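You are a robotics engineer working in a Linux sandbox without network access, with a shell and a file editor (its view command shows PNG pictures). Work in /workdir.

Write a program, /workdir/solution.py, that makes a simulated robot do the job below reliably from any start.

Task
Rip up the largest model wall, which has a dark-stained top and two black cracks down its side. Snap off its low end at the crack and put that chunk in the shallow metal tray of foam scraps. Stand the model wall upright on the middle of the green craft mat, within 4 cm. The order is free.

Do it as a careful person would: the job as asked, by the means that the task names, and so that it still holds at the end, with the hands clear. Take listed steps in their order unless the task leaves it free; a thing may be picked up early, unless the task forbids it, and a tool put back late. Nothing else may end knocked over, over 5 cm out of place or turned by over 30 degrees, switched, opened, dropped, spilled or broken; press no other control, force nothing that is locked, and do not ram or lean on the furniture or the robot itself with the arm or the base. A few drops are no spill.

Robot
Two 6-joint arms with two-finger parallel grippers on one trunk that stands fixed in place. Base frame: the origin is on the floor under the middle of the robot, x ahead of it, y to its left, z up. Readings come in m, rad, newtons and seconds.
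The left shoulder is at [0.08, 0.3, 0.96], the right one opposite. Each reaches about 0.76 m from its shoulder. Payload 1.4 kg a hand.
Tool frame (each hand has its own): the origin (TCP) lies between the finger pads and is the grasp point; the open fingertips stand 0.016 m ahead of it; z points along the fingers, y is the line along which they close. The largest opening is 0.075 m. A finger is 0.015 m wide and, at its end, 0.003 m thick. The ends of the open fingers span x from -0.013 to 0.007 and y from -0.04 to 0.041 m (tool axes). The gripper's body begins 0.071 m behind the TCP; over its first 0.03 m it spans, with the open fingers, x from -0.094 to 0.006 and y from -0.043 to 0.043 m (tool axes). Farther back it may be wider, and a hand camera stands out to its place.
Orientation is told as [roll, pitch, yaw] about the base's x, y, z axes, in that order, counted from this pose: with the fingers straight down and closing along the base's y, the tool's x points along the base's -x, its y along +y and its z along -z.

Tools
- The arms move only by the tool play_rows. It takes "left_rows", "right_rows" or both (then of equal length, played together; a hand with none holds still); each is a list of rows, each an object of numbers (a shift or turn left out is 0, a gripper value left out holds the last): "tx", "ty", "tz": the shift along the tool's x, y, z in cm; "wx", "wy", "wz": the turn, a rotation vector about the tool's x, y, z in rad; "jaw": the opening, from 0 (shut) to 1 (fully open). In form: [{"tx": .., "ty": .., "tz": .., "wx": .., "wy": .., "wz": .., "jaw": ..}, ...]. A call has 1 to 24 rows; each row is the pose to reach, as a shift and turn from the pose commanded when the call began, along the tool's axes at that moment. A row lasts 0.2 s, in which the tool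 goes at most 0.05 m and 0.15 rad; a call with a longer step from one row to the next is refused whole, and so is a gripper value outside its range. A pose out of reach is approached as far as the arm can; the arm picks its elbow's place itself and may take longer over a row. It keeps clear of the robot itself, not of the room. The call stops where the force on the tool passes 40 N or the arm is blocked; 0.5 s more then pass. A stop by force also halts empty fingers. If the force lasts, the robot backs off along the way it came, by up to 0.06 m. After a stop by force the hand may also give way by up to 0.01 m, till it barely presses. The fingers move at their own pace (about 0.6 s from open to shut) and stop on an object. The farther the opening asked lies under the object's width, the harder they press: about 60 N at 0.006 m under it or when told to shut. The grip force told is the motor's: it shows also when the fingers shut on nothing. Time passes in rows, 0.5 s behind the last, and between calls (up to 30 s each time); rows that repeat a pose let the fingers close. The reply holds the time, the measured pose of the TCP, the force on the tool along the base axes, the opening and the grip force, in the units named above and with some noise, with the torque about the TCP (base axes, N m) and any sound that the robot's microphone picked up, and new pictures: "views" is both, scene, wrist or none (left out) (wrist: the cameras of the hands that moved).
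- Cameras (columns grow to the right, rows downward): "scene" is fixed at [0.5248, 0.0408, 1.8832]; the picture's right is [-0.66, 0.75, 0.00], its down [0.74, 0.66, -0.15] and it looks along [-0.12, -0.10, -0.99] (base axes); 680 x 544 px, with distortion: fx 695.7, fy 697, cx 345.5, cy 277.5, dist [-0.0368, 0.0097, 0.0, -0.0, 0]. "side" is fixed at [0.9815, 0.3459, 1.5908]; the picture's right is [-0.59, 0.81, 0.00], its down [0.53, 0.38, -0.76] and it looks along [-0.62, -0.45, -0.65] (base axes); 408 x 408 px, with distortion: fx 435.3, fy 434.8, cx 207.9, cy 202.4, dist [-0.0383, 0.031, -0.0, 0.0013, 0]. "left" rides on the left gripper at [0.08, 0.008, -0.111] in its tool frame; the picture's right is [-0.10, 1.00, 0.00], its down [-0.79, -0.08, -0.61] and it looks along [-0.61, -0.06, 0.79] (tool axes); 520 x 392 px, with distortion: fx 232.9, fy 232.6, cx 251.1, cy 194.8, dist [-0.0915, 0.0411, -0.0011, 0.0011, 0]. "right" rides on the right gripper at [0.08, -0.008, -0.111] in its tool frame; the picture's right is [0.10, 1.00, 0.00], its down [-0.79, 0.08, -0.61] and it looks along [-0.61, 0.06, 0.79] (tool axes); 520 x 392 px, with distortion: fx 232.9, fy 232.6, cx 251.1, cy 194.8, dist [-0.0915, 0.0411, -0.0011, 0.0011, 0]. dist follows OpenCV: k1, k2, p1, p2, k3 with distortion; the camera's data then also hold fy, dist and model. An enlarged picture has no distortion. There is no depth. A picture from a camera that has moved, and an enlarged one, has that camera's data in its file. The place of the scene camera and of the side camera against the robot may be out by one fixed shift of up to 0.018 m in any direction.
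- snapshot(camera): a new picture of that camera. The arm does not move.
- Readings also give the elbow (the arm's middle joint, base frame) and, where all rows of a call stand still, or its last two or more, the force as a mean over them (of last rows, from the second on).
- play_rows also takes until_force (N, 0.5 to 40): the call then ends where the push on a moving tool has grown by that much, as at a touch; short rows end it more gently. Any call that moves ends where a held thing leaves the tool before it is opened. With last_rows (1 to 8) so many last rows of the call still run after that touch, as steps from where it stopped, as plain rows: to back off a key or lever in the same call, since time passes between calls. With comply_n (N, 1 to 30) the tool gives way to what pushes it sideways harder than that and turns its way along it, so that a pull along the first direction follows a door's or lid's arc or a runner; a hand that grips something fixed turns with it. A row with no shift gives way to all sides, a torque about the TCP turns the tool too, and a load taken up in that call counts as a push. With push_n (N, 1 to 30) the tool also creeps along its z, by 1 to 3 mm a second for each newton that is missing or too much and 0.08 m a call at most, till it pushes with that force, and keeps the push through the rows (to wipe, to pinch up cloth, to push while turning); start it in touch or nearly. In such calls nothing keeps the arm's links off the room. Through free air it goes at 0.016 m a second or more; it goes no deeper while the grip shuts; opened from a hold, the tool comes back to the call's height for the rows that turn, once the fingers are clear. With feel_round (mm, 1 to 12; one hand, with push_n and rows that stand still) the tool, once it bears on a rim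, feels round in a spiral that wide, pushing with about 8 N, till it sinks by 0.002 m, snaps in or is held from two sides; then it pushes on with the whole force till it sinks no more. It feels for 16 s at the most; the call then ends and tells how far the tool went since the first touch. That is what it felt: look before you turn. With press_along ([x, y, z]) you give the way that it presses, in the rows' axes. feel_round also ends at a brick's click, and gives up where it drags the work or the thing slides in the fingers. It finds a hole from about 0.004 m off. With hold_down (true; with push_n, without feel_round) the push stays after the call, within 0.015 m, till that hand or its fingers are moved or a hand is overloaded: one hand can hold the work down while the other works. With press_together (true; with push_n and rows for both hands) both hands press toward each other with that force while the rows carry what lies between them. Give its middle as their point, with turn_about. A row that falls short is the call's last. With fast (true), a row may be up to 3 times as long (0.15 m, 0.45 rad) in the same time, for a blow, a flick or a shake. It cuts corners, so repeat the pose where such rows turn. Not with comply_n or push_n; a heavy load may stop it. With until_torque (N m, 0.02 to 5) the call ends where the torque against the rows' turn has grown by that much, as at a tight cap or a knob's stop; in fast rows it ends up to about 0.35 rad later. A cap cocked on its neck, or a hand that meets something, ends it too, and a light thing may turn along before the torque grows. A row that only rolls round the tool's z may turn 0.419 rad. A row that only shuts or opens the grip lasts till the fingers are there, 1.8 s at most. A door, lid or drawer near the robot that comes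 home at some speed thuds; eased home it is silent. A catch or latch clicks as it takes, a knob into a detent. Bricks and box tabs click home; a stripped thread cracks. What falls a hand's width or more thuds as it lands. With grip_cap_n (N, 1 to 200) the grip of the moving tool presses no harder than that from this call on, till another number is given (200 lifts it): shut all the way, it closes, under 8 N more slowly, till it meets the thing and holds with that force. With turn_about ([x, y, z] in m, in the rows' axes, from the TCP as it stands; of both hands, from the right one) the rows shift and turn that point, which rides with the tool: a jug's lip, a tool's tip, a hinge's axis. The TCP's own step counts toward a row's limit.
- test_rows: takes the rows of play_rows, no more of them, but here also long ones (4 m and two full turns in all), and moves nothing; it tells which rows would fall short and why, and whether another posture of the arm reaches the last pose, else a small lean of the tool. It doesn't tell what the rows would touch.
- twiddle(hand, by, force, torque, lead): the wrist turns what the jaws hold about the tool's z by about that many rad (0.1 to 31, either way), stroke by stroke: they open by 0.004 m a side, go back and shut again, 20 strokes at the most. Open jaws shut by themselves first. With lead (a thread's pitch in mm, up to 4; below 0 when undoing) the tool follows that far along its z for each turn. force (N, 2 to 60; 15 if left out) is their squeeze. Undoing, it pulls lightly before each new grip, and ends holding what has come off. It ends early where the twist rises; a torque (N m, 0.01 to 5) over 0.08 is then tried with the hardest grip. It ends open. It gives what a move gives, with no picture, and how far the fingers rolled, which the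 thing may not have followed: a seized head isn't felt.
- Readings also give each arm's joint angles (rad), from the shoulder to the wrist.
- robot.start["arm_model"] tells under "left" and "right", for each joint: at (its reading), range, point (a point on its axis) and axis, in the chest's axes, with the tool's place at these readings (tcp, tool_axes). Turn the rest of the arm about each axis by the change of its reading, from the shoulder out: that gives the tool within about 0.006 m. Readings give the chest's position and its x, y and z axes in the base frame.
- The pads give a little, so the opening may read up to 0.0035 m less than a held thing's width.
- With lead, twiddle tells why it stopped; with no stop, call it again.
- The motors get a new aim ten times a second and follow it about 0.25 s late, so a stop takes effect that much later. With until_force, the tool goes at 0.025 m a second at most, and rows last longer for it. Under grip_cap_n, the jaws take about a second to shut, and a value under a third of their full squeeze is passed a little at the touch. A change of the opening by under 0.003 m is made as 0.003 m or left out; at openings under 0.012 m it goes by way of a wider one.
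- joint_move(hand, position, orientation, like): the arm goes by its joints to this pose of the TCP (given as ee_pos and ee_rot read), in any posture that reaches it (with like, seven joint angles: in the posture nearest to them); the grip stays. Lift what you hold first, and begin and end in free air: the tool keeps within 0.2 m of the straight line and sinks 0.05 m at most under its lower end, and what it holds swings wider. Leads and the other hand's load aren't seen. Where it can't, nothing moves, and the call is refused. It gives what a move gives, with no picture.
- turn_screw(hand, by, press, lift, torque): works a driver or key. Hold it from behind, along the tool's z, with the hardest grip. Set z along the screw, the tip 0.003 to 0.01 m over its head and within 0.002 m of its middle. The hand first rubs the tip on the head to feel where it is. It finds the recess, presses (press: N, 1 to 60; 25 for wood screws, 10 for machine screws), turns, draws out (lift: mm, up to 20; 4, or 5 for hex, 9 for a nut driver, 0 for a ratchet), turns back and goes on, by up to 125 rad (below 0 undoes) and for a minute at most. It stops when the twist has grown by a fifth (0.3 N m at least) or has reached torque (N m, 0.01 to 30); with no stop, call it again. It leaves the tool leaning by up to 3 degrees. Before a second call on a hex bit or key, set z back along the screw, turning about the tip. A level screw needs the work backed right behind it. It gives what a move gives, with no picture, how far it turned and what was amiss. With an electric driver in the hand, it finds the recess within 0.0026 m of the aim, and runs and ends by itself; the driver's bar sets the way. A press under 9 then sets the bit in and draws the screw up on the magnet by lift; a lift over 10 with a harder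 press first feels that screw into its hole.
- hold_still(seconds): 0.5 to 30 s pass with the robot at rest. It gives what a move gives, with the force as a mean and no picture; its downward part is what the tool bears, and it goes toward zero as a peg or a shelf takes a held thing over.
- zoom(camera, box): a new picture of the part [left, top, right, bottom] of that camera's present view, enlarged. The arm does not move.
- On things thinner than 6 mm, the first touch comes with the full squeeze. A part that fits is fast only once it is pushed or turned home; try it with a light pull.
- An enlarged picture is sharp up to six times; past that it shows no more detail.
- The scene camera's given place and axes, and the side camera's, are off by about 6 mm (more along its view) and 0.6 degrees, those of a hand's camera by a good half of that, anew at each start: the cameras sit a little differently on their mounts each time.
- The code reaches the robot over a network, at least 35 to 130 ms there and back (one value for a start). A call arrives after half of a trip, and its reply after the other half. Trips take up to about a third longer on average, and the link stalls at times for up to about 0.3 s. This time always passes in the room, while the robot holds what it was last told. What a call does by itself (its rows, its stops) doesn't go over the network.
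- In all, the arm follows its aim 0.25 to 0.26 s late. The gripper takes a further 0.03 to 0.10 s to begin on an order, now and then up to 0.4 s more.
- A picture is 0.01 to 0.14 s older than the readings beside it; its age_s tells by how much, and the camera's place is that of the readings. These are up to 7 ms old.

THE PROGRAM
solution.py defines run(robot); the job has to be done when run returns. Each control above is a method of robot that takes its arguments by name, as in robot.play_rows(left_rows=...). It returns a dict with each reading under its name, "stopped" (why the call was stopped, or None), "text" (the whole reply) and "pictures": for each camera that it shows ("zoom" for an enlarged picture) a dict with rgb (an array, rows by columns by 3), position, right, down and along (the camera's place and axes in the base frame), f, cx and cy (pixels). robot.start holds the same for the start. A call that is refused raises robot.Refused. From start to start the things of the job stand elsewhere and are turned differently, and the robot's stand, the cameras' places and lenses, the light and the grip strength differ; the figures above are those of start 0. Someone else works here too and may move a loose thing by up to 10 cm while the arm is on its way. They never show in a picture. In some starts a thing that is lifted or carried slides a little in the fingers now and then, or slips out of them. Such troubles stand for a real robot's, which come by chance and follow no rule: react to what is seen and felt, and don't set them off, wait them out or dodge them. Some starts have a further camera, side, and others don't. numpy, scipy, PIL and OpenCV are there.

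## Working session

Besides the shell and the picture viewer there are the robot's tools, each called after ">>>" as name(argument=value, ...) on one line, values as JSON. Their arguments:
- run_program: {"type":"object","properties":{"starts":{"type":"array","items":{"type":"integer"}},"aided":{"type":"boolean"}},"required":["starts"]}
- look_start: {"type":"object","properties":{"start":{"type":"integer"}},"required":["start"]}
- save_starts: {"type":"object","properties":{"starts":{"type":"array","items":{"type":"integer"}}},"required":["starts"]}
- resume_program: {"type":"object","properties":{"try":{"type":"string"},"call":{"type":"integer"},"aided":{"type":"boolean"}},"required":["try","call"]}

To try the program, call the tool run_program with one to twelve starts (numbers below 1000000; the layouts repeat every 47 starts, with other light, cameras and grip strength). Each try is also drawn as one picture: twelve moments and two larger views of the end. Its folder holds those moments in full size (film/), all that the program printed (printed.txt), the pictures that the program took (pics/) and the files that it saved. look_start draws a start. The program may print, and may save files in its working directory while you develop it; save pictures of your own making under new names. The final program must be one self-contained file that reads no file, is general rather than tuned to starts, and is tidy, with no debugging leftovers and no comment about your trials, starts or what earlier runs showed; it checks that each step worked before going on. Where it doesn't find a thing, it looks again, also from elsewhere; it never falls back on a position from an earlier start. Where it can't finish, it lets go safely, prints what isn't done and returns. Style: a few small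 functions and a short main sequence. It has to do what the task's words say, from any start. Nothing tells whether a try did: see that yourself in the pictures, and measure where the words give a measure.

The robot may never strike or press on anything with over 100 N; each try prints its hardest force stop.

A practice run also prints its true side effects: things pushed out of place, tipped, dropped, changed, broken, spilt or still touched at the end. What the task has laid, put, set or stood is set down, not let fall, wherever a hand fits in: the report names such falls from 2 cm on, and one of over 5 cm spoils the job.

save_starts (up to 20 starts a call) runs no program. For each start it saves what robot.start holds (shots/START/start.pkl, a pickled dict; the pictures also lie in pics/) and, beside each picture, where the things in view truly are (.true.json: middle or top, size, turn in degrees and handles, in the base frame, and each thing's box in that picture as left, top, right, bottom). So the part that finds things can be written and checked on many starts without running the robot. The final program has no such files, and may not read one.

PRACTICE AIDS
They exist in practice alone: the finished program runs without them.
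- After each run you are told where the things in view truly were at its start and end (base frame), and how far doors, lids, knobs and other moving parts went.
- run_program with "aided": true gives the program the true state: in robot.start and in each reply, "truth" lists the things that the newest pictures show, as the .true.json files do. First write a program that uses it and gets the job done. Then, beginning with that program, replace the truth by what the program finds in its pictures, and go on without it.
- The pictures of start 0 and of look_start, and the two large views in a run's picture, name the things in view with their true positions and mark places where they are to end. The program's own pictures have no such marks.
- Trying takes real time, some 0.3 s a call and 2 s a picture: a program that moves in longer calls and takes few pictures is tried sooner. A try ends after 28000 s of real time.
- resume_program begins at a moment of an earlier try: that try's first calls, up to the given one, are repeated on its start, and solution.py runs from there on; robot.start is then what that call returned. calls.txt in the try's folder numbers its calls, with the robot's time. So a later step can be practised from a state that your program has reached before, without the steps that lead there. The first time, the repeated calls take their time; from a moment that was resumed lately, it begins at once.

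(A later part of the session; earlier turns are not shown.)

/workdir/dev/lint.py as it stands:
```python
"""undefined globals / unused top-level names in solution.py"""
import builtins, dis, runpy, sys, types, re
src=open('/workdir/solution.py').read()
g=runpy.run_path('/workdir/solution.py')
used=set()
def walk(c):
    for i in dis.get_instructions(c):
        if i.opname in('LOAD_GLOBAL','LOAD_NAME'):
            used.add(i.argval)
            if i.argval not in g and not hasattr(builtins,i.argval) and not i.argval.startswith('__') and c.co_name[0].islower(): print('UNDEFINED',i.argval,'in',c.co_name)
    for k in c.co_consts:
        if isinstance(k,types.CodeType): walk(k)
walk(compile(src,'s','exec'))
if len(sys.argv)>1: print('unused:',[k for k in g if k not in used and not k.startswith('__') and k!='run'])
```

```bash
cd /workdir && cat dev/body.py; cat dev/head.py; cat dev/final.sh; cat dev/mkexp.sh; cat dev/ed.py
```

```text
LOW_END_COLUMNS = 18
# The side that is up when the wall lies with its top towards +y or -y: its outline, then its black lines (x, z in mm).
SIDES = {1: [(-70, 0, 43, 0, 45, 38, 50, 52, 33, 58, 5, 63, -28, 50, -38, 39, -70, 39),
             (-34, 0, -25, 54), (20, 0, 26, 15, 27, 40, 33, 58)],
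         -1: [(-70, 0, 45, 0, 58, 51, 43, 60, 10, 60, -34, 53, -70, 18),
              (15, 41, 0, 43, -5, 48, -12, 41, -16, 52, -25, 53, -42, 22, -38, 16, -25, 36, -25, 26, -20, 29, -19, 16,
               -12, 16, -13, 24, -9, 36, 0, 43), (-12, 16, -2, 23, 3, 14, 3, 30), (-37, 14, -40, 5, -24, 9, -24, 18),
              (5, 26, 20, 29, 16, 43, 23, 48, 26, 38, 34, 36, 30, 12, 24, 6, 10, 6, 5, 14, 5, 26), (14, 20, 20, 12)]}
# Outline of a fingertip (tool frame, mm, y counted from the pad): from, to, way into the finger.
FINGERTIP = [((6, 0, 15.5), (-2, 0, 16), (0, 1, 0)), ((-3, -0.2, 15), (-25, 0.6, -6), (0, 1, 0)),
             ((7, 3.5, 14), (7, 6, 0), (0, -1, 0)), ((7.4, 0.8, 16.4), (7.4, 1.8, 16.4), (-0.7, 0, -0.7))]
# The joints that move, and their stiffness (N m / rad).
JOINTS, STIFFNESS = [0, 1, 3, 4, 5, 6], np.array([80, 80, 80, 10, 10, 10])
LIGHT, FIRM = 8, 200  # limits of the grip (N)
FINGERS_DOWN = np.diag([-1.0, 1.0, -1.0])
UP = np.array([0.0, 0.0, 1.0])
deg = np.radians


class Mishap(Exception):
    """A step did not go as it should."""


def check(condition, trouble):
    if not condition:
        raise Mishap(trouble)


# ---------------------------------------------------------------- geometry

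def rot(vector):
    return cv2.Rodrigues(np.array(vector, float))[0]


def rotvec(R):
    return Rotation.from_matrix(R).as_rotvec()


def frame(R, p):
    T = np.eye(4)
    T[:3, :3], T[:3, 3] = R, p
    return T


def moved(T, shift):
    return frame(T[:3, :3], T[:3, 3] + shift)


def turned(T, vector, about):
    return frame(rot(vector), about - rot(vector) @ about) @ T


def carry(T, points):
    return np.asarray(points) @ T[:3, :3].T + T[:3, 3]


def unit(v):
    return v / np.linalg.norm(v, axis=-1, keepdims=True)


def gap(A, B):
    return np.linalg.norm(A[:3, 3] - B[:3, 3])


def yaw_of(T):
    return np.arctan2(T[1, 0], T[0, 0]) % (2 * np.pi)


def apart(a, b):
    return abs((a - b + np.pi) % (2 * np.pi) - np.pi)


def standing(place, yaw):
    return frame(rot(yaw * UP), [place[0], place[1], MAT_Z])


def tool_pose(point, camera_side, tilt, lean=0.0):
    """Hand with its camera towards the heading camera_side, tilted back over that camera."""
    return frame(rot((camera_side - np.pi) * UP) @ rot([lean, 0, 0]) @ rot([0, -tilt, 0]) @ FINGERS_DOWN, point)


def over(hand, height):
    """The pose from which the hand comes down that height, slantwise in the plane of its fingers."""
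    across, along = hand[:3, 1], hand[:3, 2]
    way = unit(UP - across * across[2]) - along
    return moved(hand, height * way / way[2])


def swing_and_tip(A, B):
    """The turn from A to B, split so that the hand swings round with its camera on the robot's side."""
    swing = (yaw_of(B) - yaw_of(A)) * UP
    return swing, rotvec(rot(-swing) @ B[:3, :3] @ A[:3, :3].T)


def between(A, B, t):
    swing, tip = swing_and_tip(A, B)
    return frame(rot(swing * t) @ rot(tip * t) @ A[:3, :3], A[:3, 3] + (B - A)[:3, 3] * t)


def waypoints(A, B, step, turn):
    n = int(max(gap(A, B) / step, np.linalg.norm(swing_and_tip(A, B), axis=1).sum() / turn)) + 1
    return [between(A, B, t) for t in np.arange(1, n + 1) / n]


# ---------------------------------------------------------------- vision

def best(scored):
    return max(scored, key=lambda item: item[0])


def blur(image, sigma):
    return cv2.GaussianBlur(image, (0, 0), sigma, borderType=cv2.BORDER_REFLECT)


def pixel(pic, points):
    d = (points - pic["position"]) @ np.c_[pic["right"], pic["down"], pic["along"]]
    p = d[..., :2] / np.maximum(d[..., 2:], 1e-3)
    k1, k2 = pic.get("dist", (0, 0))[:2]
    r2 = np.minimum((p ** 2).sum(-1, keepdims=True), 2)
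    return p * (1 + k1 * r2 + k2 * r2 ** 2) * [pic["f"], pic.get("fy", pic["f"])] + [pic["cx"], pic["cy"]]


def sample(image, pic, points):
    """Image values at a grid of points in space; NaN outside the picture."""
    return cv2.remap(image, pixel(pic, points).astype(np.float32), None, cv2.INTER_LINEAR,
                     borderValue=(np.nan,) * 4)


def shades(pic, near, grain):
    """Log brightness, smoothed to a grain given in metres at the point near."""
    grey = cv2.cvtColor(pic["rgb"], cv2.COLOR_RGB2GRAY).astype(np.float32)
    return blur(np.log(grey + 12), max(0.3, pic["f"] * grain / np.linalg.norm(near - pic["position"])))


def chart(text, scale):
    return np.array([[scale.index(c) for c in line[1:-1]] for line in text.strip().splitlines()], float)


@functools.cache
def wall_skin(whole):
    """Points, normals and brightness of the wall's top, with or without its low end."""
    shade, relief = -chart(STAINS, " .:-=+*%#@"), chart(RELIEF, "0123456789") - 4
    rows, cols = shade.shape
    run = np.r_[0, np.cumsum(np.linalg.norm(np.diff(PROFILE, axis=0), axis=1))]
    x, z = (np.interp(np.linspace(1, run[-1], cols), run, c) for c in PROFILE.T)
    dx, dz = (gaussian_filter(np.gradient(c), 2) for c in (x, z))
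    normal = np.stack([-dz, 0 * x, dx], -1) / np.hypot(dx, dz)[:, None]
    at = np.meshgrid(*(np.linspace(0, a - 1, b) for a, b in zip(relief.shape, shade.shape)), indexing="ij")
    points = np.stack(np.broadcast_arrays(x, np.linspace(-17, 17, rows)[:, None], z), -1)
    points = (points + map_coordinates(relief, at, order=1)[..., None] * normal) / 1000
    first = 0 if whole else LOW_END_COLUMNS
    return points[:, first:], normal[first:], shade[:, first:]


@functools.cache
def side_skin(way):
    """The same for the upper side of the fallen wall, in a frame that stays level under its middle."""
    outline, *lines = (np.reshape(line, (-1, 2)) + (56, 8) for line in SIDES[way])
    shade = cv2.polylines(cv2.fillPoly(np.zeros((78, 120)), [outline], 1), lines, False, -1, 2)
    z, x = np.mgrid[-8:70:2, -56:64:2]
    return np.stack([x, way * (z - 30), np.full_like(x, 36)], -1) / 1000, UP, blur(shade, 1)[::2, ::2]


def facing(pic, T, skin):
    """How squarely the camera sees each point of the skin."""
    points, normal, _ = skin
    return np.clip((unit(pic["position"] - carry(T, points)) * (normal @ T[:3, :3].T)).sum(-1) - 0.15, 0, 0.6)


def search(pic, poses, reach, skin, cell=0.0025, half=40):
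    """Slide the skin over the picture in each of the poses; gives the shifted poses, best first."""
    points, _, shade = skin
    middle, eye, side = points.mean((0, 1)), pic["position"], 2 * half + 1
    centre = carry(poses[0], middle)
    ray = unit(centre - eye)
    across = unit(np.cross(pic["down"], ray))
    axes = np.array([across, np.cross(ray, across)])
    n = int(reach / cell) + half
    plane = centre + np.stack(np.meshgrid(*[np.arange(-n, n + 1) * cell] * 2), -1) @ axes
    image = sample(shades(pic, centre, 0.4 * cell), pic, plane)
    seen, image = np.isfinite(image).astype(np.float32), np.nan_to_num(image)
    image = (image - blur(image, 3.5) / (blur(seen, 3.5) + 1e-6)) * seen
    found = []
    for T in poses:
        T = moved(T, centre - carry(T, middle))
        rays, weight = carry(T, points) - eye, facing(pic, T, skin)
        flat = rays / (rays @ ray)[..., None] @ axes.T * np.linalg.norm(centre - eye) / cell
        cells = (np.clip(np.round(flat).astype(int) + half, 0, side - 1) @ [1, side]).ravel()
        mask, pattern = (np.bincount(cells, v.ravel(), side ** 2).reshape(side, side).astype(np.float32)
                         for v in (weight, weight * shade))
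        pattern, mask = pattern / (mask + 1e-6), np.minimum(mask, 0.5)
        pattern -= blur(pattern * mask, 3.5) / (blur(mask, 3.5) + 1e-6)
        energy = (cv2.filter2D(image ** 2, -1, mask) + 0.002 * mask.sum()) * (pattern ** 2 * mask).sum()
        score = (cv2.filter2D(image, -1, pattern * mask) / np.sqrt(energy + 1e-9))[half:-half, half:-half]
        i, j = np.unravel_index(score.argmax(), score.shape)
        way = plane[i + half, j + half] - eye
        found.append((score[i, j], moved(T, eye + way * (centre[2] - eye[2]) / way[2] - centre)))
    return [T for _, T in sorted(found, key=lambda f: -f[0])]


def fit(pic, T, spread, skin):
    """Refine a pose that may be off by spread (three shifts, three turns); gives likeness and pose."""
    points, _, shade = skin
    centre = carry(T, points.mean((0, 1)))
    image, spread, p = shades(pic, centre, 0.0007), np.array(spread), np.zeros(6)

    def pose(p):
        return moved(turned(T, p[3:] * spread[3:], centre), p[:3] * spread[:3])

    def detail(values):
        sharp, broad = (blur(values * weight, s) / (blur(weight, s) + 1e-6) for s in (fine, 4.5))
        d = ((sharp - broad) * np.sqrt(weight)).ravel()
        return d / (np.linalg.norm(d) + 1e-9)

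    def misfit(p):
        u, v = pixel(pic, carry(pose(p), points)).transpose(2, 0, 1)
        values = map_coordinates(image, [v, u], order=1, mode="nearest", output=float)
        return np.r_[detail(values) - model, 0.03 * p]

    for fine in (1.8, 0.6):
        weight = facing(pic, pose(p), skin) * np.isfinite(sample(image, pic, carry(pose(p), points)))
        model = detail(shade)
        p = least_squares(misfit, p, max_nfev=15, ftol=1e-4).x
    return (1 - 0.5 * (misfit(p)[:-6] ** 2).sum()) * min(1, weight.sum() / 100), pose(p)


def plan_view(pic, centre, half, cell):
    """The picture as seen from straight above, on the centre's level: grid points and log colours."""
    steps = np.arange(-half, half, cell)
    grid = np.stack(np.broadcast_arrays(centre[0] + steps[None, :], centre[1] + steps[:, None], centre[2]), -1)
    grain = 0.4 * pic["f"] * cell / np.linalg.norm(pic["position"] - grid.mean((0, 1)))
    return grid, sample(blur(np.log(pic["rgb"].astype(np.float32) + 10), grain), pic, grid)


def rectangle(size, corner, cell, yaw):
    """Signed distance, in cells, from a rounded rectangle; negative inside."""
    n = int(np.hypot(*size) / 2 / cell) + 6
    xy = np.stack(np.meshgrid(*[np.arange(-n, n + 1) * cell] * 2), -1)
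    q = np.abs(xy @ rot(yaw * UP)[:2, :2]) - (np.array(size) / 2 - corner)
    return (np.linalg.norm(np.maximum(q, 0), axis=-1) + np.minimum(q.max(-1), 0) - corner) / cell


def correlate(image, kernel):
    return cv2.filter2D(np.nan_to_num(image), -1, kernel, borderType=cv2.BORDER_CONSTANT)


def best_place(grid, score_at, yaws):
    """The score and pose where score_at(yaw) peaks."""
    scores = ((score_at(yaw), yaw) for yaw in yaws)
    return best((score.max(), frame(rot(yaw * UP), grid.reshape(-1, 3)[score.argmax()])) for score, yaw in scores)


def see_mat(pic, cell=0.005):
    """The mat is the rectangle of its size that covers the most green and the least else."""
    grid, view = plan_view(pic, (0.6, -0.15, MAT_Z), 0.6, cell)
    green = view @ np.float32([-0.62, 1, -0.38])
    low, high = np.nanpercentile(green, [25, 85])
    vote = np.clip((green - (low + high) / 2) / (0.25 * (high - low)), -1, 1) * cell ** 2 / np.prod(MAT_SIZE)
    return best_place(grid, lambda yaw: correlate(vote, np.clip(0.5 - rectangle(MAT_SIZE, 0, cell, yaw), 0, 1)),
                      deg(np.arange(0, 180, 1.5)))


def see_tray(pic, near, reach, yaws, cell=0.002):
    """The tray is a rounded rectangle with a bright rim, bluer within than without."""
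    grid, view = plan_view(pic, near, reach + 0.08, cell)
    ridge = np.tanh((view[..., 2] - blur(view[..., 2], 2)) / 0.12)
    slopes = np.array(np.gradient(blur(view @ np.float32([-0.8, 0, 1]), 1.5))) / 0.027
    slopes /= np.maximum(1, np.hypot(*slopes))

    def score_at(yaw):
        distance = rectangle(TRAY_SIZE, 0.011, cell, yaw)
        rim, edge = (np.maximum(0, 1 - np.abs(distance + inset)) for inset in (0.75, 0))
        outline = sum(correlate(s, n * edge) for s, n in zip(slopes, np.gradient(-distance)))
        return (correlate(ridge, rim) / rim.sum() + outline / edge.sum()) / 2

    return best_place(grid, score_at, yaws)


def see_newcomer(now, earlier, near, reach, cell=0.002):
    """A chunk-sized spot that differs from all earlier pictures, soft shadows and the wall (given with each) aside."""
    def bare(pic, wall):
        grid, view = plan_view(pic, near, reach, cell)
        view[(np.abs(carry(np.linalg.inv(wall), grid)[..., :2]) < (0.085, 0.035)).all(-1)] = np.nan
        return grid, view

    grid, view = bare(*now)
    changes = [bare(*old)[1] - view for old in earlier]
    change = np.fmin.reduce([np.abs(c - blur(np.nan_to_num(c), 2.5)).mean(-1) for c in changes])
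    change = np.clip(np.nan_to_num(change) / 0.06 - 0.7, 0, 1)
    radius = np.hypot(*np.mgrid[-28:29, -28:29]) * cell
    core, ring = radius < 0.015, np.abs(radius - 0.044) < 0.012
    nearness = np.maximum(0, 1 - np.linalg.norm(grid - near, axis=-1) / reach)
    score, spot = best_place(grid, lambda _: correlate(change, core / core.sum() - ring / ring.sum()) * nearness, [0])
    weight = change * (np.linalg.norm(grid - spot[:3, 3], axis=-1) < 0.032) + 1e-9
    dy, dx = np.nan_to_num(np.gradient(blur(view.mean(-1), 0.8)))
    edges = (weight * np.hypot(dx, dy) ** 2 * np.exp(4j * np.arctan2(dy, dx))).sum()
    return score, standing(np.average(grid.reshape(-1, 3), 0, weight.ravel()), np.angle(edges) / 4)


def camera_shift(pics, hand, opening):
    """How far the fingertips appear from where they are read, in the tool frame."""
    t, points, inward = np.linspace(0, 1, 16)[:, None], [], []
    for side in (-1, 1):
        for a, b, n in np.array(FINGERTIP) / 1000 * [1, side, 1]:
            points.append(a + t * (b - a) + [0, side * opening / 2, 0])
            inward.append(0 * t + n)
    points, inward, shift = np.vstack(points), np.vstack(inward), np.zeros(3)
    image = np.mean([shades(pic, pic["position"] + 0.15 * pic["along"], 0.0003) for pic in pics], 0)
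    for step, n, span in ((0.001, 14, 1.0), (0.00025, 6, 0.5)):
        tries = shift + np.stack(np.meshgrid(*[np.arange(-n, n + 1) * step] * 3), -1).reshape(-1, 1, 3)
        outer, inner = (sample(image, pics[-1], carry(hand, points + tries + k * inward)) for k in (-span, span))
        contrast = np.tanh(3 * np.nan_to_num(outer - inner)).mean(-1)
        shift = tries[contrast.argmax(), 0]
    return contrast.max(), shift


# ---------------------------------------------------------------- arms

def play(paths, jaw=None, **options):
    """Play poses with one arm or both, listening for the low end to pop off or snap back; gives the rows played."""
    robot, readings = next((arm.robot, arm.readings) for arm in paths)
    for arm, path in paths.items():
        options[arm.side + "_rows"] = [
            dict(zip(("tx", "ty", "tz", "wx", "wy", "wz"), np.r_[100 * D[:3, 3], rotvec(D[:3, :3])].tolist()),
                 **({} if jaw is None else {"jaw": jaw})) for D in np.linalg.inv(arm.aim) @ path]
    reply = robot.play_rows(**options)
    if reply["stopped"] or "out of reach" in reply["text"] or "heard" in reply["text"]: print('   !!', reply['time_s'], [a.side for a in paths], [l[:160] for l in reply["text"].splitlines() if 'reach' in l or 'stopped' in l or 'heard' in l])  # DEBUG
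    sounds = re.findall("pop|snap", reply["text"].partition("heard:")[2])
    readings.update(reply, loose=sounds[-1] == "pop" if sounds else readings["loose"])
    short = re.search(r"out of reach.*?row (\d+)", reply["text"])  # a row that falls short ends the call
    for arm in paths:
        arm.aim = arm.pose if short or reply["stopped"] else paths[arm][-1]
    check(not reply["stopped"], reply["stopped"])
    return int(short[1]) if short else len(paths[arm])


def play_together(goals, rows):
    """Move both arms straight to their goals in so many rows, whatever they pull or press on."""
    play({arm: [between(arm.aim, goal, t) for t in np.arange(1, rows + 1) / rows] for arm, goal in goals.items()})


class Arm:
    """One arm: its kinematics, the pose last commanded (aim) and the latest readings."""

    def __init__(self, robot, side, readings):
        self.robot, self.side, self.readings = robot, side, readings
        model = readings["arm_model"][side]
        chest = frame(np.array(readings["chest axes"]).T, readings["chest position"])
        self.rest = np.array(model["at"])[JOINTS]
        self.low, self.high = np.array(model["range"])[JOINTS].T
        self.points = carry(chest, np.array(model["point"])[JOINTS])
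        self.axes = unit(np.array(model["axis"])[JOINTS] @ chest[:3, :3].T)
        self.tool = chest @ frame(Rotation.from_matrix(np.array(model["tool_axes"]).T).as_matrix(), model["tcp"])
        self.aim = self.pose
        self.finger_views, self.eye_shift = [readings["pictures"][side]], np.zeros(3)
        self.offset = np.zeros(3)  # from where the fixed camera sees a thing to where this arm finds it

    @property
    def pose(self):
        turn = Rotation.from_euler("xyz", self.readings[self.side + "_ee_rot"]).as_matrix()
        return frame(turn @ FINGERS_DOWN, self.readings[self.side + "_ee_pos"])

    @property
    def opening(self):
        return self.readings[self.side + "_gripper_width"]

    @property
    def laden(self):
        return self.opening > 0.003 and self.readings[self.side + "_finger_force"] > 3

    def chain(self, q):
        """The tool's pose and its Jacobian at these joint angles."""
        T, points, axes = np.eye(4), [], []
        for axis, point, angle in zip(self.axes, self.points, q - self.rest):
            points.append(carry(T, point))
            axes.append(T[:3, :3] @ axis)
            T = T @ turned(np.eye(4), axis * angle, point)
        T = T @ self.tool
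        return T, np.c_[np.cross(axes, T[:3, 3] - points), axes].T

    def slack(self, goal):
        """The least room (rad) that any joint has left at the goal; negative if out of reach."""
        q, weight = self.rest, np.diag([1, 1, 1, 0.2, 0.2, 0.2])
        for _ in range(30):
            T, J = self.chain(q)
            miss = weight @ np.r_[goal[:3, 3] - T[:3, 3], cv2.Rodrigues(goal[:3, :3] @ T[:3, :3].T)[0].ravel()]
            if np.linalg.norm(miss) < 0.001:
                return np.min(np.minimum(q - self.low, self.high - q) - [0, 0, 0.3, 0, 0, 0])
            J = weight @ J
            step = J.T @ np.linalg.solve(J @ J.T + 1e-4 * np.eye(6), miss)
            q = np.clip(q + step * min(1, 0.5 / np.abs(step).max()), self.low, self.high)
        return -1.0

    def loaded(self, force, lever):
        """The aim at which the soft joints, held where they are now, exert the force at that lever from the TCP."""
        q = np.array(self.readings[self.side + "_joint angles"])[JOINTS]
        T, J = self.chain(q)
        return self.chain(q + J.T @ np.r_[force, np.cross(lever, force)] / STIFFNESS)[0] @ np.linalg.inv(T) @ self.aim

    def above(self, goal, height):
        """A pose over the goal, leaned towards the shoulder as far as the arm needs to reach it."""
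        hand = over(goal, height)
        axis = unit(np.cross(UP, self.points[0] - hand[:3, 3]))
        leaned = [turned(hand, angle * axis, hand[:3, 3]) for angle in deg([0, 5, 10, 15, 20])]
        return next((T for T in leaned if self.slack(T) > 0.08), leaned[-1])

    def leaned(self, goal, axis):
        """The goal, rolled about the axis and raised a little as far as the arm needs to reach it."""
        hands = [moved(turned(goal, angle * axis, goal[:3, 3]), 0.02 * angle * UP) for angle in deg([0, 3, 6, 9, 12])]
        return next((T for T in hands if min(self.slack(T), self.slack(over(T, CLEAR))) > 0.2), hands[-1])

    def go(self, *goals, step=0.02, turn=0.12, jaw=None):
        """Move through free air, passing over waypoints that are out of reach."""
        path = [self.aim]
        for goal in goals:
            path += waypoints(path[-1], goal, step, turn)
        del path[0]
        while path:
            lead = waypoints(self.aim, path[0], step, turn)[:-1]
            del path[:max(1, play({self: (lead + path)[:24]}, jaw) - len(lead))]
        if gap(self.aim, self.pose) > 0.03:
            print('   !! resync', self.side, (self.pose[:3, 3] - self.aim[:3, 3]).round(3), self.readings[self.side + '_force'])  # DEBUG
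            self.aim = self.pose
            check(gap(self.aim, goals[-1]) < 0.08, f"the {self.side} arm does not get where it is sent")
            play({self: waypoints(self.aim, goals[-1], step, turn)[:24]}, jaw)
            check(gap(self.aim, self.pose) < 0.03, f"the {self.side} arm does not get where it is sent")

    def settle(self, goal, within):
        """Go to the goal and make up for the joints' friction until the hand is read there."""
        self.go(goal, step=0.012)
        for _ in range(6):
            aim = frame(goal[:3, :3] @ self.pose[:3, :3].T @ self.aim[:3, :3],
                        self.aim[:3, 3] + goal[:3, 3] - self.pose[:3, 3])
            if gap(self.pose, goal) < within or gap(aim, goal) > 0.02:
                return
            self.go(aim, step=0.012)

    def grip(self, jaw, squeeze=FIRM):
        play({self: [self.aim]}, jaw, grip_cap_n=squeeze)

    def touch_down(self, squeeze=FIRM):
        """Sink in short steps until the hand no longer follows, because it or its load rests on something."""
        heights = [self.pose[2, 3]]
        for _ in range(20):
            stalled = len(heights) > 2 and heights[-3] - heights[-1] < 0.004
            if heights[-1] - self.aim[2, 3] > (0.004 if stalled else 0.02):
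                break
            play({self: [moved(self.aim, -0.005 * UP)]}, grip_cap_n=squeeze)
            heights.append(self.pose[2, 3])
        print('   sink', (np.diff(heights) * 1e3).round().astype(int), 'lag %.0f' % (1e3 * (heights[-1] - self.aim[2, 3])), self.readings[self.side + '_force'][2], self.readings[self.side + '_finger_force'], self.readings['time_s'])  # DEBUG

    def park(self):
        """Draw the open hand up and back, out of the cameras' view of the bench."""
        goal = tool_pose([0.30, 0.36 if self.side == "left" else -0.36, 1.03], np.pi, deg(25))
        if abs(self.aim[2, 1]) > 0.7:  # a hand on its side backs out before it is righted
            back = moved(self.aim, -0.05 * self.aim[:3, 2])
            self.go(back, tool_pose(back[:3, 3] + 0.06 * UP, yaw_of(back), deg(25)))
        if gap(self.aim, goal) > 0.03:
            rise = max(0, 0.99 - self.pose[2, 3])
            self.go(self.above(self.aim, min(rise, CLEAR)), self.above(self.aim, rise))
            self.go(goal, step=0.04, jaw=1)

    def look(self):
        """A picture from the hand's camera, placed so that it agrees with the fingertips."""
        self.readings.update(self.robot.snapshot(camera=self.side))
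        pic = self.readings["pictures"][self.side]
        if len(self.finger_views) < 4 and self.opening > 0.073:
            self.finger_views.append(pic)
            if len(self.finger_views) > 2:
                clarity, shift = camera_shift(self.finger_views, self.pose, self.opening)
                print(f'   cal {self.side} {clarity:.2f}', shift * 1e3)  # DEBUG
                self.eye_shift = shift if clarity > 0.6 else self.eye_shift
        return dict(pic, position=pic["position"] - self.pose[:3, :3] @ self.eye_shift)
"""Snap the low end off the model wall, put it in the scrap tray, stand the wall on the mat's middle."""
import contextlib
import functools
import itertools
import re

import cv2
import numpy as np
from scipy.ndimage import gaussian_filter, map_coordinates
from scipy.optimize import least_squares
from scipy.spatial.transform import Rotation

MAT_Z, MAT_SIZE = 0.863, (0.60, 0.45)
TRAY_FLOOR, TRAY_RIM, TRAY_SIZE = 0.864, 0.881, (0.12, 0.085)

# The wall's frame: origin under its middle, x towards the high end, z up. PROFILE (mm) runs from
# the foot of the low end over the top; STAINS and RELIEF (mm + 4) chart that strip.
PROFILE = np.array([(-71, 0), (-68, 16), (-62, 30), (-41, 44), (-22, 52), (16, 58), (46, 53), (58, 46)])
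cd /workdir; cat dev/head.py dev/model.txt dev/body.py dev/job12.py | grep -v '# DEBUG' > solution.py; python3 dev/lint.py x; awk 'length>120{print FILENAME": "FNR" too long"}' solution.py; wc -l solution.py
#!/bin/sh
# job code with only the prints matching $3 + a tail
cd /workdir; (cat dev/head.py dev/model.txt dev/body.py dev/${2:-job4.py} | python3 -c "
import sys,re
for l in sys.stdin:
    if '# DEBUG' in l and 'print(' in l and not re.search(sys.argv[1],l): l=re.match(' *',l).group()+'pass\n'
    sys.stdout.write(l)" "${3:-XXX}"; cat dev/$1) > solution.py; python3 -c "import ast;ast.parse(open('solution.py').read())"
python3 dev/lint.py
def edit(p,pairs):
    s=open(p).read()
    for a,b in pairs:
        assert s.count(a)==1,(a,s.count(a))
        s=s.replace(a,b)
    open(p,'w').write(s)
def between(p,a,b,new):
    s=open(p).read(); i=s.index(a); j=s.index(b,i)
    open(p,'w').write(s[:i]+new+s[j:])
```

```bash
cd /workdir && cat dev/log.py; cat dev/x11.py; cat dev/x9.py; cat dev/t_side3.py; cat dev/t_sim.py; cat dev/t_sim2.py
```

```text
_print = print
def print(*a, **k):
    with open('log.txt', 'a') as f:
        _print(*a, file=f)
    if str(a[0]).startswith(('Trouble', 'Not done')):
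        _print(*a)
_views = views
def views(job):
    print('  t=%.0f' % job.readings['time_s'])
    return _views(job)
_let_go = let_go
class Quit(BaseException): pass
def let_go(job, keep_chunk):
    _let_go(job, keep_chunk)
    job.troubles = getattr(job, 'troubles', 0) + 1
    if job.troubles > 4 or job.readings['time_s'] > 450: raise Quit
_run = run
def run(robot):
    try: _run(robot)
    except Quit: print('Not done: practice cut')


_print = print
def print(*a, **k):
    with open('log.txt', 'a') as f:
        _print(*a, file=f)
    if str(a[0]).startswith(('Trouble', 'Not done', 'RESULT')):
        _print(*a)
_let_go = let_go
class Quit(BaseException): pass
def let_go(job, keep_chunk):
    _let_go(job, keep_chunk)
    job.troubles = getattr(job, 'troubles', 0) + 1
    if job.troubles > 3: raise Quit

def tip(job, way, rng):
    wall = find_wall(job)
    rolled = turned(np.eye(4), [-way * deg(48), 0, 0], np.array([0, way * 0.018, 0]))
    place = job.mat + [rng.uniform(-0.11, -0.04), rng.uniform(0.03, 0.06), 0]
    ends = [(rng.random(), standing(place, yaw) @ rolled, 0) for yaw in deg(np.arange(0, 360, 20))]
    arm, grasp, put = plan_move(job, wall, ends)
    grip_wall(job, arm, sight_grasp(job, arm, wall, grasp))
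    carry_wall(job, arm, moved(put, arm.offset))
    arm.grip(1)
    job.ways_tried.clear()

def run(robot):
    job = Job(robot)
    rng = np.random.default_rng(int(robot.start['pictures']['scene']['rgb'].sum()))
    try:
        find_mat(job)
        for arm in job.arms:
            arm.look()
        for way in rng.permutation([1, -1]):
            print('=== tip', way)
            attempt(job, lambda job: tip(job, way, rng), 'tip')
            print('=== recover', job.readings['time_s'])
            attempt(job, stand_on_middle, 'stand')
            print('RESULT', job.fallen, job.readings['time_s'])
    except Quit: print('Not done: practice cut')


_print = print
def print(*a, **k):
    with open('log.txt', 'a') as f:
        _print(*a, file=f)
    if str(a[0]).startswith(('Trouble', 'Not done')):
        _print(*a)


_lay = lay_in_tray
def lay_in_tray(job):
    if not hasattr(job, 'dropped'):
        job.dropped = True
        k = int(job.readings['time_s'] * 10) % 3
        job.left.go(moved(job.left.aim, [0.01 * k, 0.03 * k, 0.012]))
        job.left.grip(0.7); job.left.grip(0)
        raise Mishap('practice drop')
    return _lay(job)
import os; os.environ['OMP_NUM_THREADS']='1'
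import sys; sys.path.insert(0,'/workdir/dev')
from rp import *
import pickle,multiprocessing as mp
res=pickle.load(open('dev/side.pkl','rb'))
def skin(way,out,edge):
    outline, *lines = (np.reshape(line, (-1, 2)) + (56, 8) for line in S.SIDES[way])
    face=cv2.fillPoly(np.zeros((78, 120)), [outline], 1)
    shade = cv2.polylines(out+(1-out)*face, lines, False, -1, 2)
    z, x = np.mgrid[-8:70:2, -56:64:2]
    w=np.minimum(1,S.blur(face,edge)*2)[::2,::2,None] if edge else face[::2,::2,None]
    return np.stack([x, way * (z - 30), 0 * x + 36], -1) / 1000, S.UP*w, S.blur(shade, 1)[::2, ::2]
def false(n,sk,T0=None):
    pic=load('runs/'+n); near=S.see_mat(pic)[1][:3,3]+[-0.05,0.08,0]
    poses=[S.standing(near,y) for y in np.radians(np.arange(0,360,6))]
    F=[S.fit(pic,T,S.ON_MAT,sk) for T in S.search(pic,poses,0.3,sk)[:5]]
    good=lambda T: T0 is not None and S.gap(T,T0)<0.008 and S.apart(S.yaw_of(T),S.yaw_of(T0))<0.15
    return max([a for a,T in F if not good(T)]+[0]), any(good(T) for a,T in F)
def one(v):
    sc=[S.fit(load('runs/'+n),T,S.ON_MAT if 'right' not in n else S.NEXT_LOOK,skin(w,*v))[0] for n,w,T in res]
    f=[false(n,skin(w,*v),T) for n,w,T in res if 'scene' in n]
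    g={w:[false(n,skin(w,*v))[0] for n in [n for n,u,T in res if 'scene' in n and u!=w]+['075_start151/pics/039_scene','075_start147/pics/006_scene','075_start143/pics/006_scene']] for w in (1,-1)}
    r=lambda a:' '.join('%2d'%(100*x) for x in a)
    return f'{v} true {r(sc[:8])} | {r(sc[8:])}\n    wrong {r([a for a,b in f])} found {sum(b for a,b in f)}/{len(f)}  absent {r(g[1])} | {r(g[-1])}'
with mp.Pool(2) as P: print(*P.map(one,[(0,2),(0.5,2),(0.5,4),(0.3,3),(0.7,3),(1,0)],1),sep='\n')
import os; os.environ['OMP_NUM_THREADS']='1'
import sys; sys.path.insert(0,'/workdir/dev')
from rp import *
import pickle,types,time,glob,collections,multiprocessing as mp
start=pickle.load(open('shots/0/start.pkl','rb'))
def one(a):
    i,seed=a; rng=np.random.default_rng(seed*100+i); log=[]
    S.print=lambda *a: log.append(' '.join(str(x) for x in a[1:]))
    t=json.load(open(glob.glob(f'shots/{i}/pics/*scene.true.json')[0])); th=t if isinstance(t,list) else t.get('things',t)
    job=S.Job(types.SimpleNamespace(start=start))
    for o in th:
        if 'middle of' in o['name']: job.mat=np.r_[(o.get('top') or o.get('middle'))[:2],.863]
        if o['name']=='model wall': wall=S.standing(o['centre'],np.radians(o['yaw']))
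    off={a:rng.normal(0,.011,3)+[.005,0,.004] for a in job.arms}
    t0=time.time(); moves=0
    for goal,lee in ((S.standing(job.mat+S.SPOT,S.SPOT_YAW),np.radians(12)),(S.standing(job.mat+S.MIDDLE,np.pi),np.pi)):
        for k in range(8):
            if S.gap(wall,goal)<.02 and S.apart(S.yaw_of(wall),S.yaw_of(goal))<lee: break
            try: arm,grasp,put=S.plan_move(job,wall,goal)
            except S.Mishap as e: return i,seed,99,log+[str(e)],0
            arm.offset=off[arm]
            if S.can(job,arm,wall@grasp,.03) and S.can(job,arm,put,.03):
                side=job.ways_tried[-1][1]; job.ways_tried.clear(); moves+=1
                y=np.arctan2(-put[0,1],put[1,1])+np.pi
                wall=S.standing(put[:3,3]+rng.normal(0,.003,3),y-side+rng.normal(0,.04))
            else: log[-1]+=' (dropped)'
        else: return i,seed,98,log,0
    return i,seed,moves,log,(time.time()-t0)/len(log)
with mp.Pool(2) as P: res=P.map(one,[(i,s) for s in range(int(sys.argv[1])) for i in range(47)],1)
print(collections.Counter(r[2] for r in res),'s/plan',np.mean([r[4] for r in res]),max(r[4] for r in res))
for r in res:
    if r[2]>3 or any('take lean 22' in l or 'take lean -22' in l for l in r[3]): print(r[0],r[1],r[2],*r[3],sep='\n    ')
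import re
print(collections.Counter(re.search(r'take lean -?(\d+) askew -?(\d+) put lean -?(\d+)',l).groups() for r in res for l in r[3] if 'take' in l and 'dropped' not in l))
import os; os.environ['OMP_NUM_THREADS']='1'
import sys; sys.path.insert(0,'/workdir/dev')
from rp import *
import pickle,types,time,glob,collections,multiprocessing as mp
start=pickle.load(open('shots/0/start.pkl','rb'))
def one(i):
    rng=np.random.default_rng(i); log=[]
    S.print=lambda *a: log.append(' '.join(str(x) for x in a[1:]))
    job=S.Job(types.SimpleNamespace(start=start))
    job.mat=np.r_[rng.choice([.562,.612,.662]),rng.uniform(-.254,-.154),.863]
    for a in job.arms: a.offset=rng.normal(0,.008,3)+[.005,0,.004]
    t=rng.random(); p=t*S.SPOT+(1-t)*S.MIDDLE+np.r_[rng.normal(0,.025,2),0]
    wall=S.standing(job.mat+p,rng.uniform(0,6.28)); job.fallen=rng.choice([-1,1])
    try: arm,grasp,put=S.plan_move(job,wall,S.ends_rolled(job))
    except S.Mishap as e: return f'{job.mat[:2].round(2)} {s(wall)} {job.fallen} {e}'
    return f'{job.mat[:2].round(2)} {s(wall)} {job.fallen} {log[-1]} at {(put[:2,3]-job.mat[:2]).round(2)} slack {arm.slack(S.moved(put,arm.offset)):.2f}'
with mp.Pool(2) as P: print(*P.map(one,range(int(sys.argv[1])),1),sep='\n')
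```

```bash
cd /workdir && cp dev/job12.py dev/job13.py && cp dev/body.py dev/body_v9.py && cat dev/build.sh && cat dev/rp.py && sh dev/build.sh && time python3 dev/t_side3.py
```

```text
cd /workdir; cat dev/head.py dev/model.txt dev/body.py dev/job12.py > solution.py; python3 -c "import solution"
import json,numpy as np,sys,cv2
sys.path.insert(0,'/workdir')
import solution as S
full=S.wall_skin(True); cut=S.wall_skin(False)
def load(n):
    d=json.load(open(n+'.json')); d={k:(np.array(v) if isinstance(v,list) else v) for k,v in d.items()}; d['rgb']=cv2.imread(n+'.png')[:,:,::-1].copy(); return d
def s(T): return f"{(T[:3,3]*1e3).round().astype(int)} {np.degrees(S.Rotation.from_matrix(T[:3,:3]).as_euler('xyz')).round().astype(int)}"
def draw(pic,T,skin,col=(0,255,0)):
    im=pic['rgb'].copy()
    P=S.pixel(pic,S.carry(T,skin[0]))
    for line in (P[0],P[-1],P[:,0],P[:,-1]):
        cv2.polylines(im,[line.round().astype(np.int32)],False,col,1)
    return im
(0, 2) true 85 82 85 80 80 85 80 77 | 71 76 76 76 77 76 77 69
    wrong 66 60 56 56 30 31 30 found 6/7  absent 57 57 54 61 58 59 | 30 32 33 31 31 32 34
(0.5, 2) true 85 82 83 76 74 86 78 76 | 69 75 76 76 76 76 76 70
    wrong 67 62 58 58 31 32 30 found 7/7  absent 58 58 58 63 61 58 | 31 33 35 36 31 34 34
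(0.5, 4) true 83 80 78 74 71 81 75 74 | 65 74 75 76 74 73 75 67
    wrong 65 59 54 56 31 32 30 found 6/7  absent 55 56 55 62 56 55 | 30 33 34 31 31 33 34
(0.3, 3) true 85 82 83 78 76 84 78 76 | 69 75 76 77 76 75 77 69
    wrong 66 60 55 55 30 31 30 found 6/7  absent 57 56 55 61 58 60 | 30 32 34 31 30 32 34
(0.7, 3) true 83 79 78 72 67 83 74 73 | 66 73 75 75 75 74 74 68
    wrong 66 57 58 57 31 32 30 found 7/7  absent 57 57 59 62 57 58 | 30 33 35 37 32 34 34
(1, 0) true 85 82 84 76 77 87 79 76 | 72 75 77 76 77 77 77 71
    wrong 67 60 61 60 29 31 32 found 7/7  absent 60 60 61 64 62 61 | 31 34 36 33 32 35 34
real	2m11.728s
user	4m5.880s
sys	0m1.090s
```

```bash
cd /workdir && ls runs/077_start144; grep -v "out of reach" runs/077_start144/log.txt | tail -30; tail -50 runs/077_start144/calls.txt | cut -c1-220 | head -5; wc -l runs/077_start144/calls.txt; grep -n "out of reach" runs/077_start144/log.txt | head -8 | cut -c1-260
```

```text
calls.txt
film
film.png
log.txt
pics
printed.txt
solution.py
  right eye 0.92 [ 455 -204  862] [  2   0 -88]
   cal right 0.84 [-2.75 -2.75  1.25]
  right eye 0.89 [ 455 -201  860] [  4   1 -88]
   gripped 0.0364
   sink [-3 -5 -7 -3 -5 -4 -4 -4 -3 -4 -6 -5 -4 -5 -2  0] lag 12 6.3 8.7 203.8
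RESULT hang -3
   fallen 0 0.96
wall 1.00 [ 451 -199  863] [  0   1 -95]
plan right [ 0 30] -0.01 take lean -0 askew 0 put lean 0 heading 180
  right eye 0.91 [ 465 -197  862] [  4   0 -95]
  right eye 0.89 [ 464 -194  862] [  4   1 -95]
   gripped 0.0364
   !! 245.8 ['right'] ['stopped in row 24 (right hand): the held thing left the tool; the commanded pose is now the measured one']
Trouble stopped in row 24 (right hand): the held thing left the tool; the commanded pose is now the measured one
   fallen 0 0.95
wall 1.00 [ 542 -242  863] [  0   1 180]
plan right [ 0 30] -0.01 take lean 0 askew 0 put lean 0 heading 265
  right eye 0.85 [ 550 -239  869] [  1   3 180]
  right eye 0.84 [ 549 -241  869] [  1   2 179]
   gripped 0.036
   sink [-8 -6 -5 -4 -6 -5 -5 -5 -4 -5 -4 -5 -5 -5 -4 -3 -1  0] lag 14 7.9 9.0 308.9
RESULT hang -11
   fallen 0 0.97
wall 1.00 [ 445 -198  863] [  0   1 -95]
plan right [ 0 30] -0.01 take lean -0 askew 0 put lean 0 heading 180
  right eye 0.92 [ 459 -197  863] [  3   0 -95]
  right eye 0.89 [ 457 -195  862] [  4   1 -95]
   gripped 0.036
   sink [-8 -5 -5 -7 -4 -4 -6 -4 -4 -3 -5 -5 -2 -2] lag 9 5.0 9.3 363.3
RESULT hang 4
285 307.4 s play_rows
286 308.2 s play_rows
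287 308.9 s play_rows
288 309.9 s play_rows
289 311.6 s play_rows
334 runs/077_start144/calls.txt
12:   !! 30.6 ['left'] ['left hand out of reach, approached as far as the arm can: row 3 (row 3: the arm is stretched; short by 0.011 m and 0.017 rad)']
13:   !! 31.6 ['left'] ['left hand out of reach, approached as far as the arm can: row 1 (row 1: the arm is stretched; short by 0.006 m and 0.017 rad)']
14:   !! 32.4 ['left'] ['left hand out of reach, approached as far as the arm can: row 1 (row 1: the arm is stretched; short by 0.008 m and 0.017 rad)']
15:   !! 33.1 ['left'] ['left hand out of reach, approached as far as the arm can: row 1 (row 1: the arm is stretched; short by 0.007 m and 0.017 rad)']
16:   !! 33.9 ['left'] ['left hand out of reach, approached as far as the arm can: row 1 (row 1: the arm is stretched; short by 0.006 m and 0.017 rad)']
17:   !! 34.6 ['left'] ['left hand out of reach, approached as far as the arm can: row 1 (row 1: the arm is stretched; short by 0.007 m and 0.017 rad)']
18:   !! 35.4 ['left'] ['left hand out of reach, approached as far as the arm can: row 1 (row 1: the arm is stretched; short by 0.006 m and 0.017 rad)']
19:   !! 36.2 ['left'] ['left hand out of reach, approached as far as the arm can: row 1 (row 1: the arm is stretched; short by 0.005 m and 0.017 rad)']
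```

```bash
cd /workdir && grep -v "out of reach" runs/077_start144/log.txt | head -40 | cut -c1-200; grep -c "out of reach" runs/077_start144/log.txt; grep -n "out of reach" runs/077_start144/log.txt | awk 'NR%8==0' | cut -c1-200; ls runs | tail -30
```

```text
mat 0.52 [ 555 -250  863] [ 0  0 98]
   fallen 0 0.96
wall 1.00 [ 509 -143  864] [ 1 -1 -8]
plan left [180  55] -1.52 take lean 0 askew -0 put lean 7 heading 75
  left eye 0.85 [ 508 -170  889] [-1 -4 -6]
   fallen 0 0.96
wall 1.00 [ 509 -143  863] [ 1 -1 -8]
   cal left 0.62 [ 1.5  -1.75 -3.5 ]
  left eye 0.89 [ 513 -172  891] [-1 -4 -6]
   cal left 0.63 [ 0.5 -2.  -4.5]
  left eye 0.89 [ 524 -170  888] [-2 -4 -6]
   gripped 0.036
   sink [-4 -5 -5  0 -3 -3  0 -6 -4  0 -5 -9  0 -1] lag 4 5.6 8.9 92.3
RESULT hang 24
   fallen 0 0.49
   fallen 1 0.43
   fallen -1 0.34
wall 0.00 [654 165 863] [   1    0 -127]
   fallen 0 0.91
wall 1.00 [ 435 -204  863] [  0   0 -89]
plan right [ 0 30] -0.01 take lean -0 askew 0 put lean 0 heading 180
  right eye 0.92 [ 461 -200  863] [  4   0 -88]
   fallen 0 0.76
wall 1.00 [ 444 -206  863] [  1   0 -89]
Trouble the wall has been moved
   fallen 0 0.97
wall 1.00 [ 443 -206  863] [  0   1 -88]
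plan right [ 0 30] -0.01 take lean 0 askew 0 put lean 0 heading 265
   cal right 0.81 [-2.5  -2.75  1.  ]
  right eye 0.92 [ 455 -204  862] [  2   0 -88]
   cal right 0.84 [-2.75 -2.75  1.25]
  right eye 0.89 [ 455 -201  860] [  4   1 -88]
   gripped 0.0364
   sink [-3 -5 -7 -3 -5 -4 -4 -4 -3 -4 -6 -5 -4 -5 -2  0] lag 12 6.3 8.7 203.8
RESULT hang -3
   fallen 0 0.96
wall 1.00 [ 451 -199  863] [  0   1 -95]
plan right [ 0 30] -0.01 take lean -0 askew 0 put lean 0 heading 180
  right eye 0.91 [ 465 -197  862] [  4   0 -95]
  right eye 0.89 [ 464 -194  862] [  4   1 -95]
174
19:   !! 36.2 ['left'] ['left hand out of reach, approached as far as the arm can: row 1 (row 1: the arm is stretched; short by 0.005 m and 0.017 rad)']
27:   !! 42.5 ['left'] ['left hand out of reach, approached as far as the arm can: row 1 (row 1: the arm is stretched; short by 0.007 m and 0.0 rad)']
36:   !! 53.1 ['left'] ['left hand out of reach, approached as far as the arm can: row 1 (row 1: the arm is stretched; short by 0.012 m and 0.0 rad)']
44:   !! 60.2 ['left'] ['left hand out of reach, approached as far as the arm can: row 4 (row 4: the arm is stretched; short by 0.006 m and 0.035 rad)']
52:   !! 68.5 ['left'] ['left hand out of reach, approached as far as the arm can: row 1 (row 1: the arm is stretched; short by 0.003 m and 0.052 rad)']
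60:   !! 74.9 ['left'] ['left hand out of reach, approached as far as the arm can: row 1 (row 1: the arm is stretched; short by 0.007 m and 0.087 rad)']
68:   !! 81.0 ['left'] ['left hand out of reach, approached as far as the arm can: row 1 (row 1: the arm is stretched; short by 0.008 m and 0.07 rad)']
78:   !! 98.0 ['left'] ['left hand out of reach, approached as far as the arm can: row 1 (row 1: joint 3 at its end (1 is at the shoulder); short by 0.03 m and 0.087 rad)']
86:   !! 104.2 ['left'] ['left hand out of reach, approached as far as the arm can: row 1 (row 1: joint 3 at its end (1 is at the shoulder); short by 0.032 m and 0.087 rad)']
94:   !! 110.3 ['left'] ['left hand out of reach, approached as far as the arm can: row 1 (row 1: joint 3 at its end (1 is at the shoulder); short by 0.03 m and 0.087 rad)']
110:   !! 136.0 ['left'] ['left hand out of reach, approached as far as the arm can: row 1 (row 1: joint 3 at its end (1 is at the shoulder); short by 0.034 m and 0.087 rad)']
118:   !! 142.1 ['left'] ['left hand out of reach, approached as far as the arm can: row 1 (row 1: joint 3 at its end (1 is at the shoulder); short by 0.035 m and 0.087 rad)']
129:   !! 152.2 ['left'] ['left hand out of reach, approached as far as the arm can: row 1 (row 1: joint 3 at its end (1 is at the shoulder); short by 0.031 m and 0.087 rad)']
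137:   !! 158.7 ['left'] ['left hand out of reach, approached as far as the arm can: row 1 (row 1: joint 3 at its end (1 is at the shoulder); short by 0.038 m and 0.087 rad)']
145:   !! 166.0 ['left'] ['left hand out of reach, approached as far as the arm can: row 1 (row 1: joint 3 at its end (1 is at the shoulder); short by 0.036 m and 0.087 rad)']
163:   !! 212.6 ['left'] ['left hand out of reach, approached as far as the arm can: row 1 (row 1: joint 3 at its end (1 is at the shoulder); short by 0.036 m and 0.087 rad)']
171:   !! 219.0 ['left'] ['left hand out of reach, approached as far as the arm can: row 1 (row 1: joint 3 at its end (1 is at the shoulder); short by 0.036 m and 0.087 rad)']
187:   !! 253.2 ['left'] ['left hand out of reach, approached as far as the arm can: row 1 (row 1: joint 3, 4 at its end (1 is at the shoulder); short by 0.036 m and 0.087 rad)']
195:   !! 263.5 ['left'] ['left hand out of reach, approached as far as the arm can: row 1 (row 1: joint 3, 4 at its end (1 is at the shoulder); short by 0.037 m and 0.087 rad)']
203:   !! 269.6 ['left'] ['left hand out of reach, approached as far as the arm can: row 1 (row 1: joint 3, 4 at its end (1 is at the shoulder); short by 0.035 m and 0.087 rad)']
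219:   !! 320.5 ['left'] ['left hand out of reach, approached as far as the arm can: row 1 (row 1: joint 3, 4 at its end (1 is at the shoulder); short by 0.036 m and 0.087 rad)']
072_start136
072_start137
073_start137
074_start126
074_start132
074_start135
074_start137
074_start138
074_start139
074_start140
075_start141
075_start142
075_start143
075_start144
075_start145
075_start146
075_start147
075_start148
075_start149
075_start150
075_start151
075_start152
076_start141
076_start144
077_start107
077_start116
077_start132
077_start139
077_start144
078_start132
```

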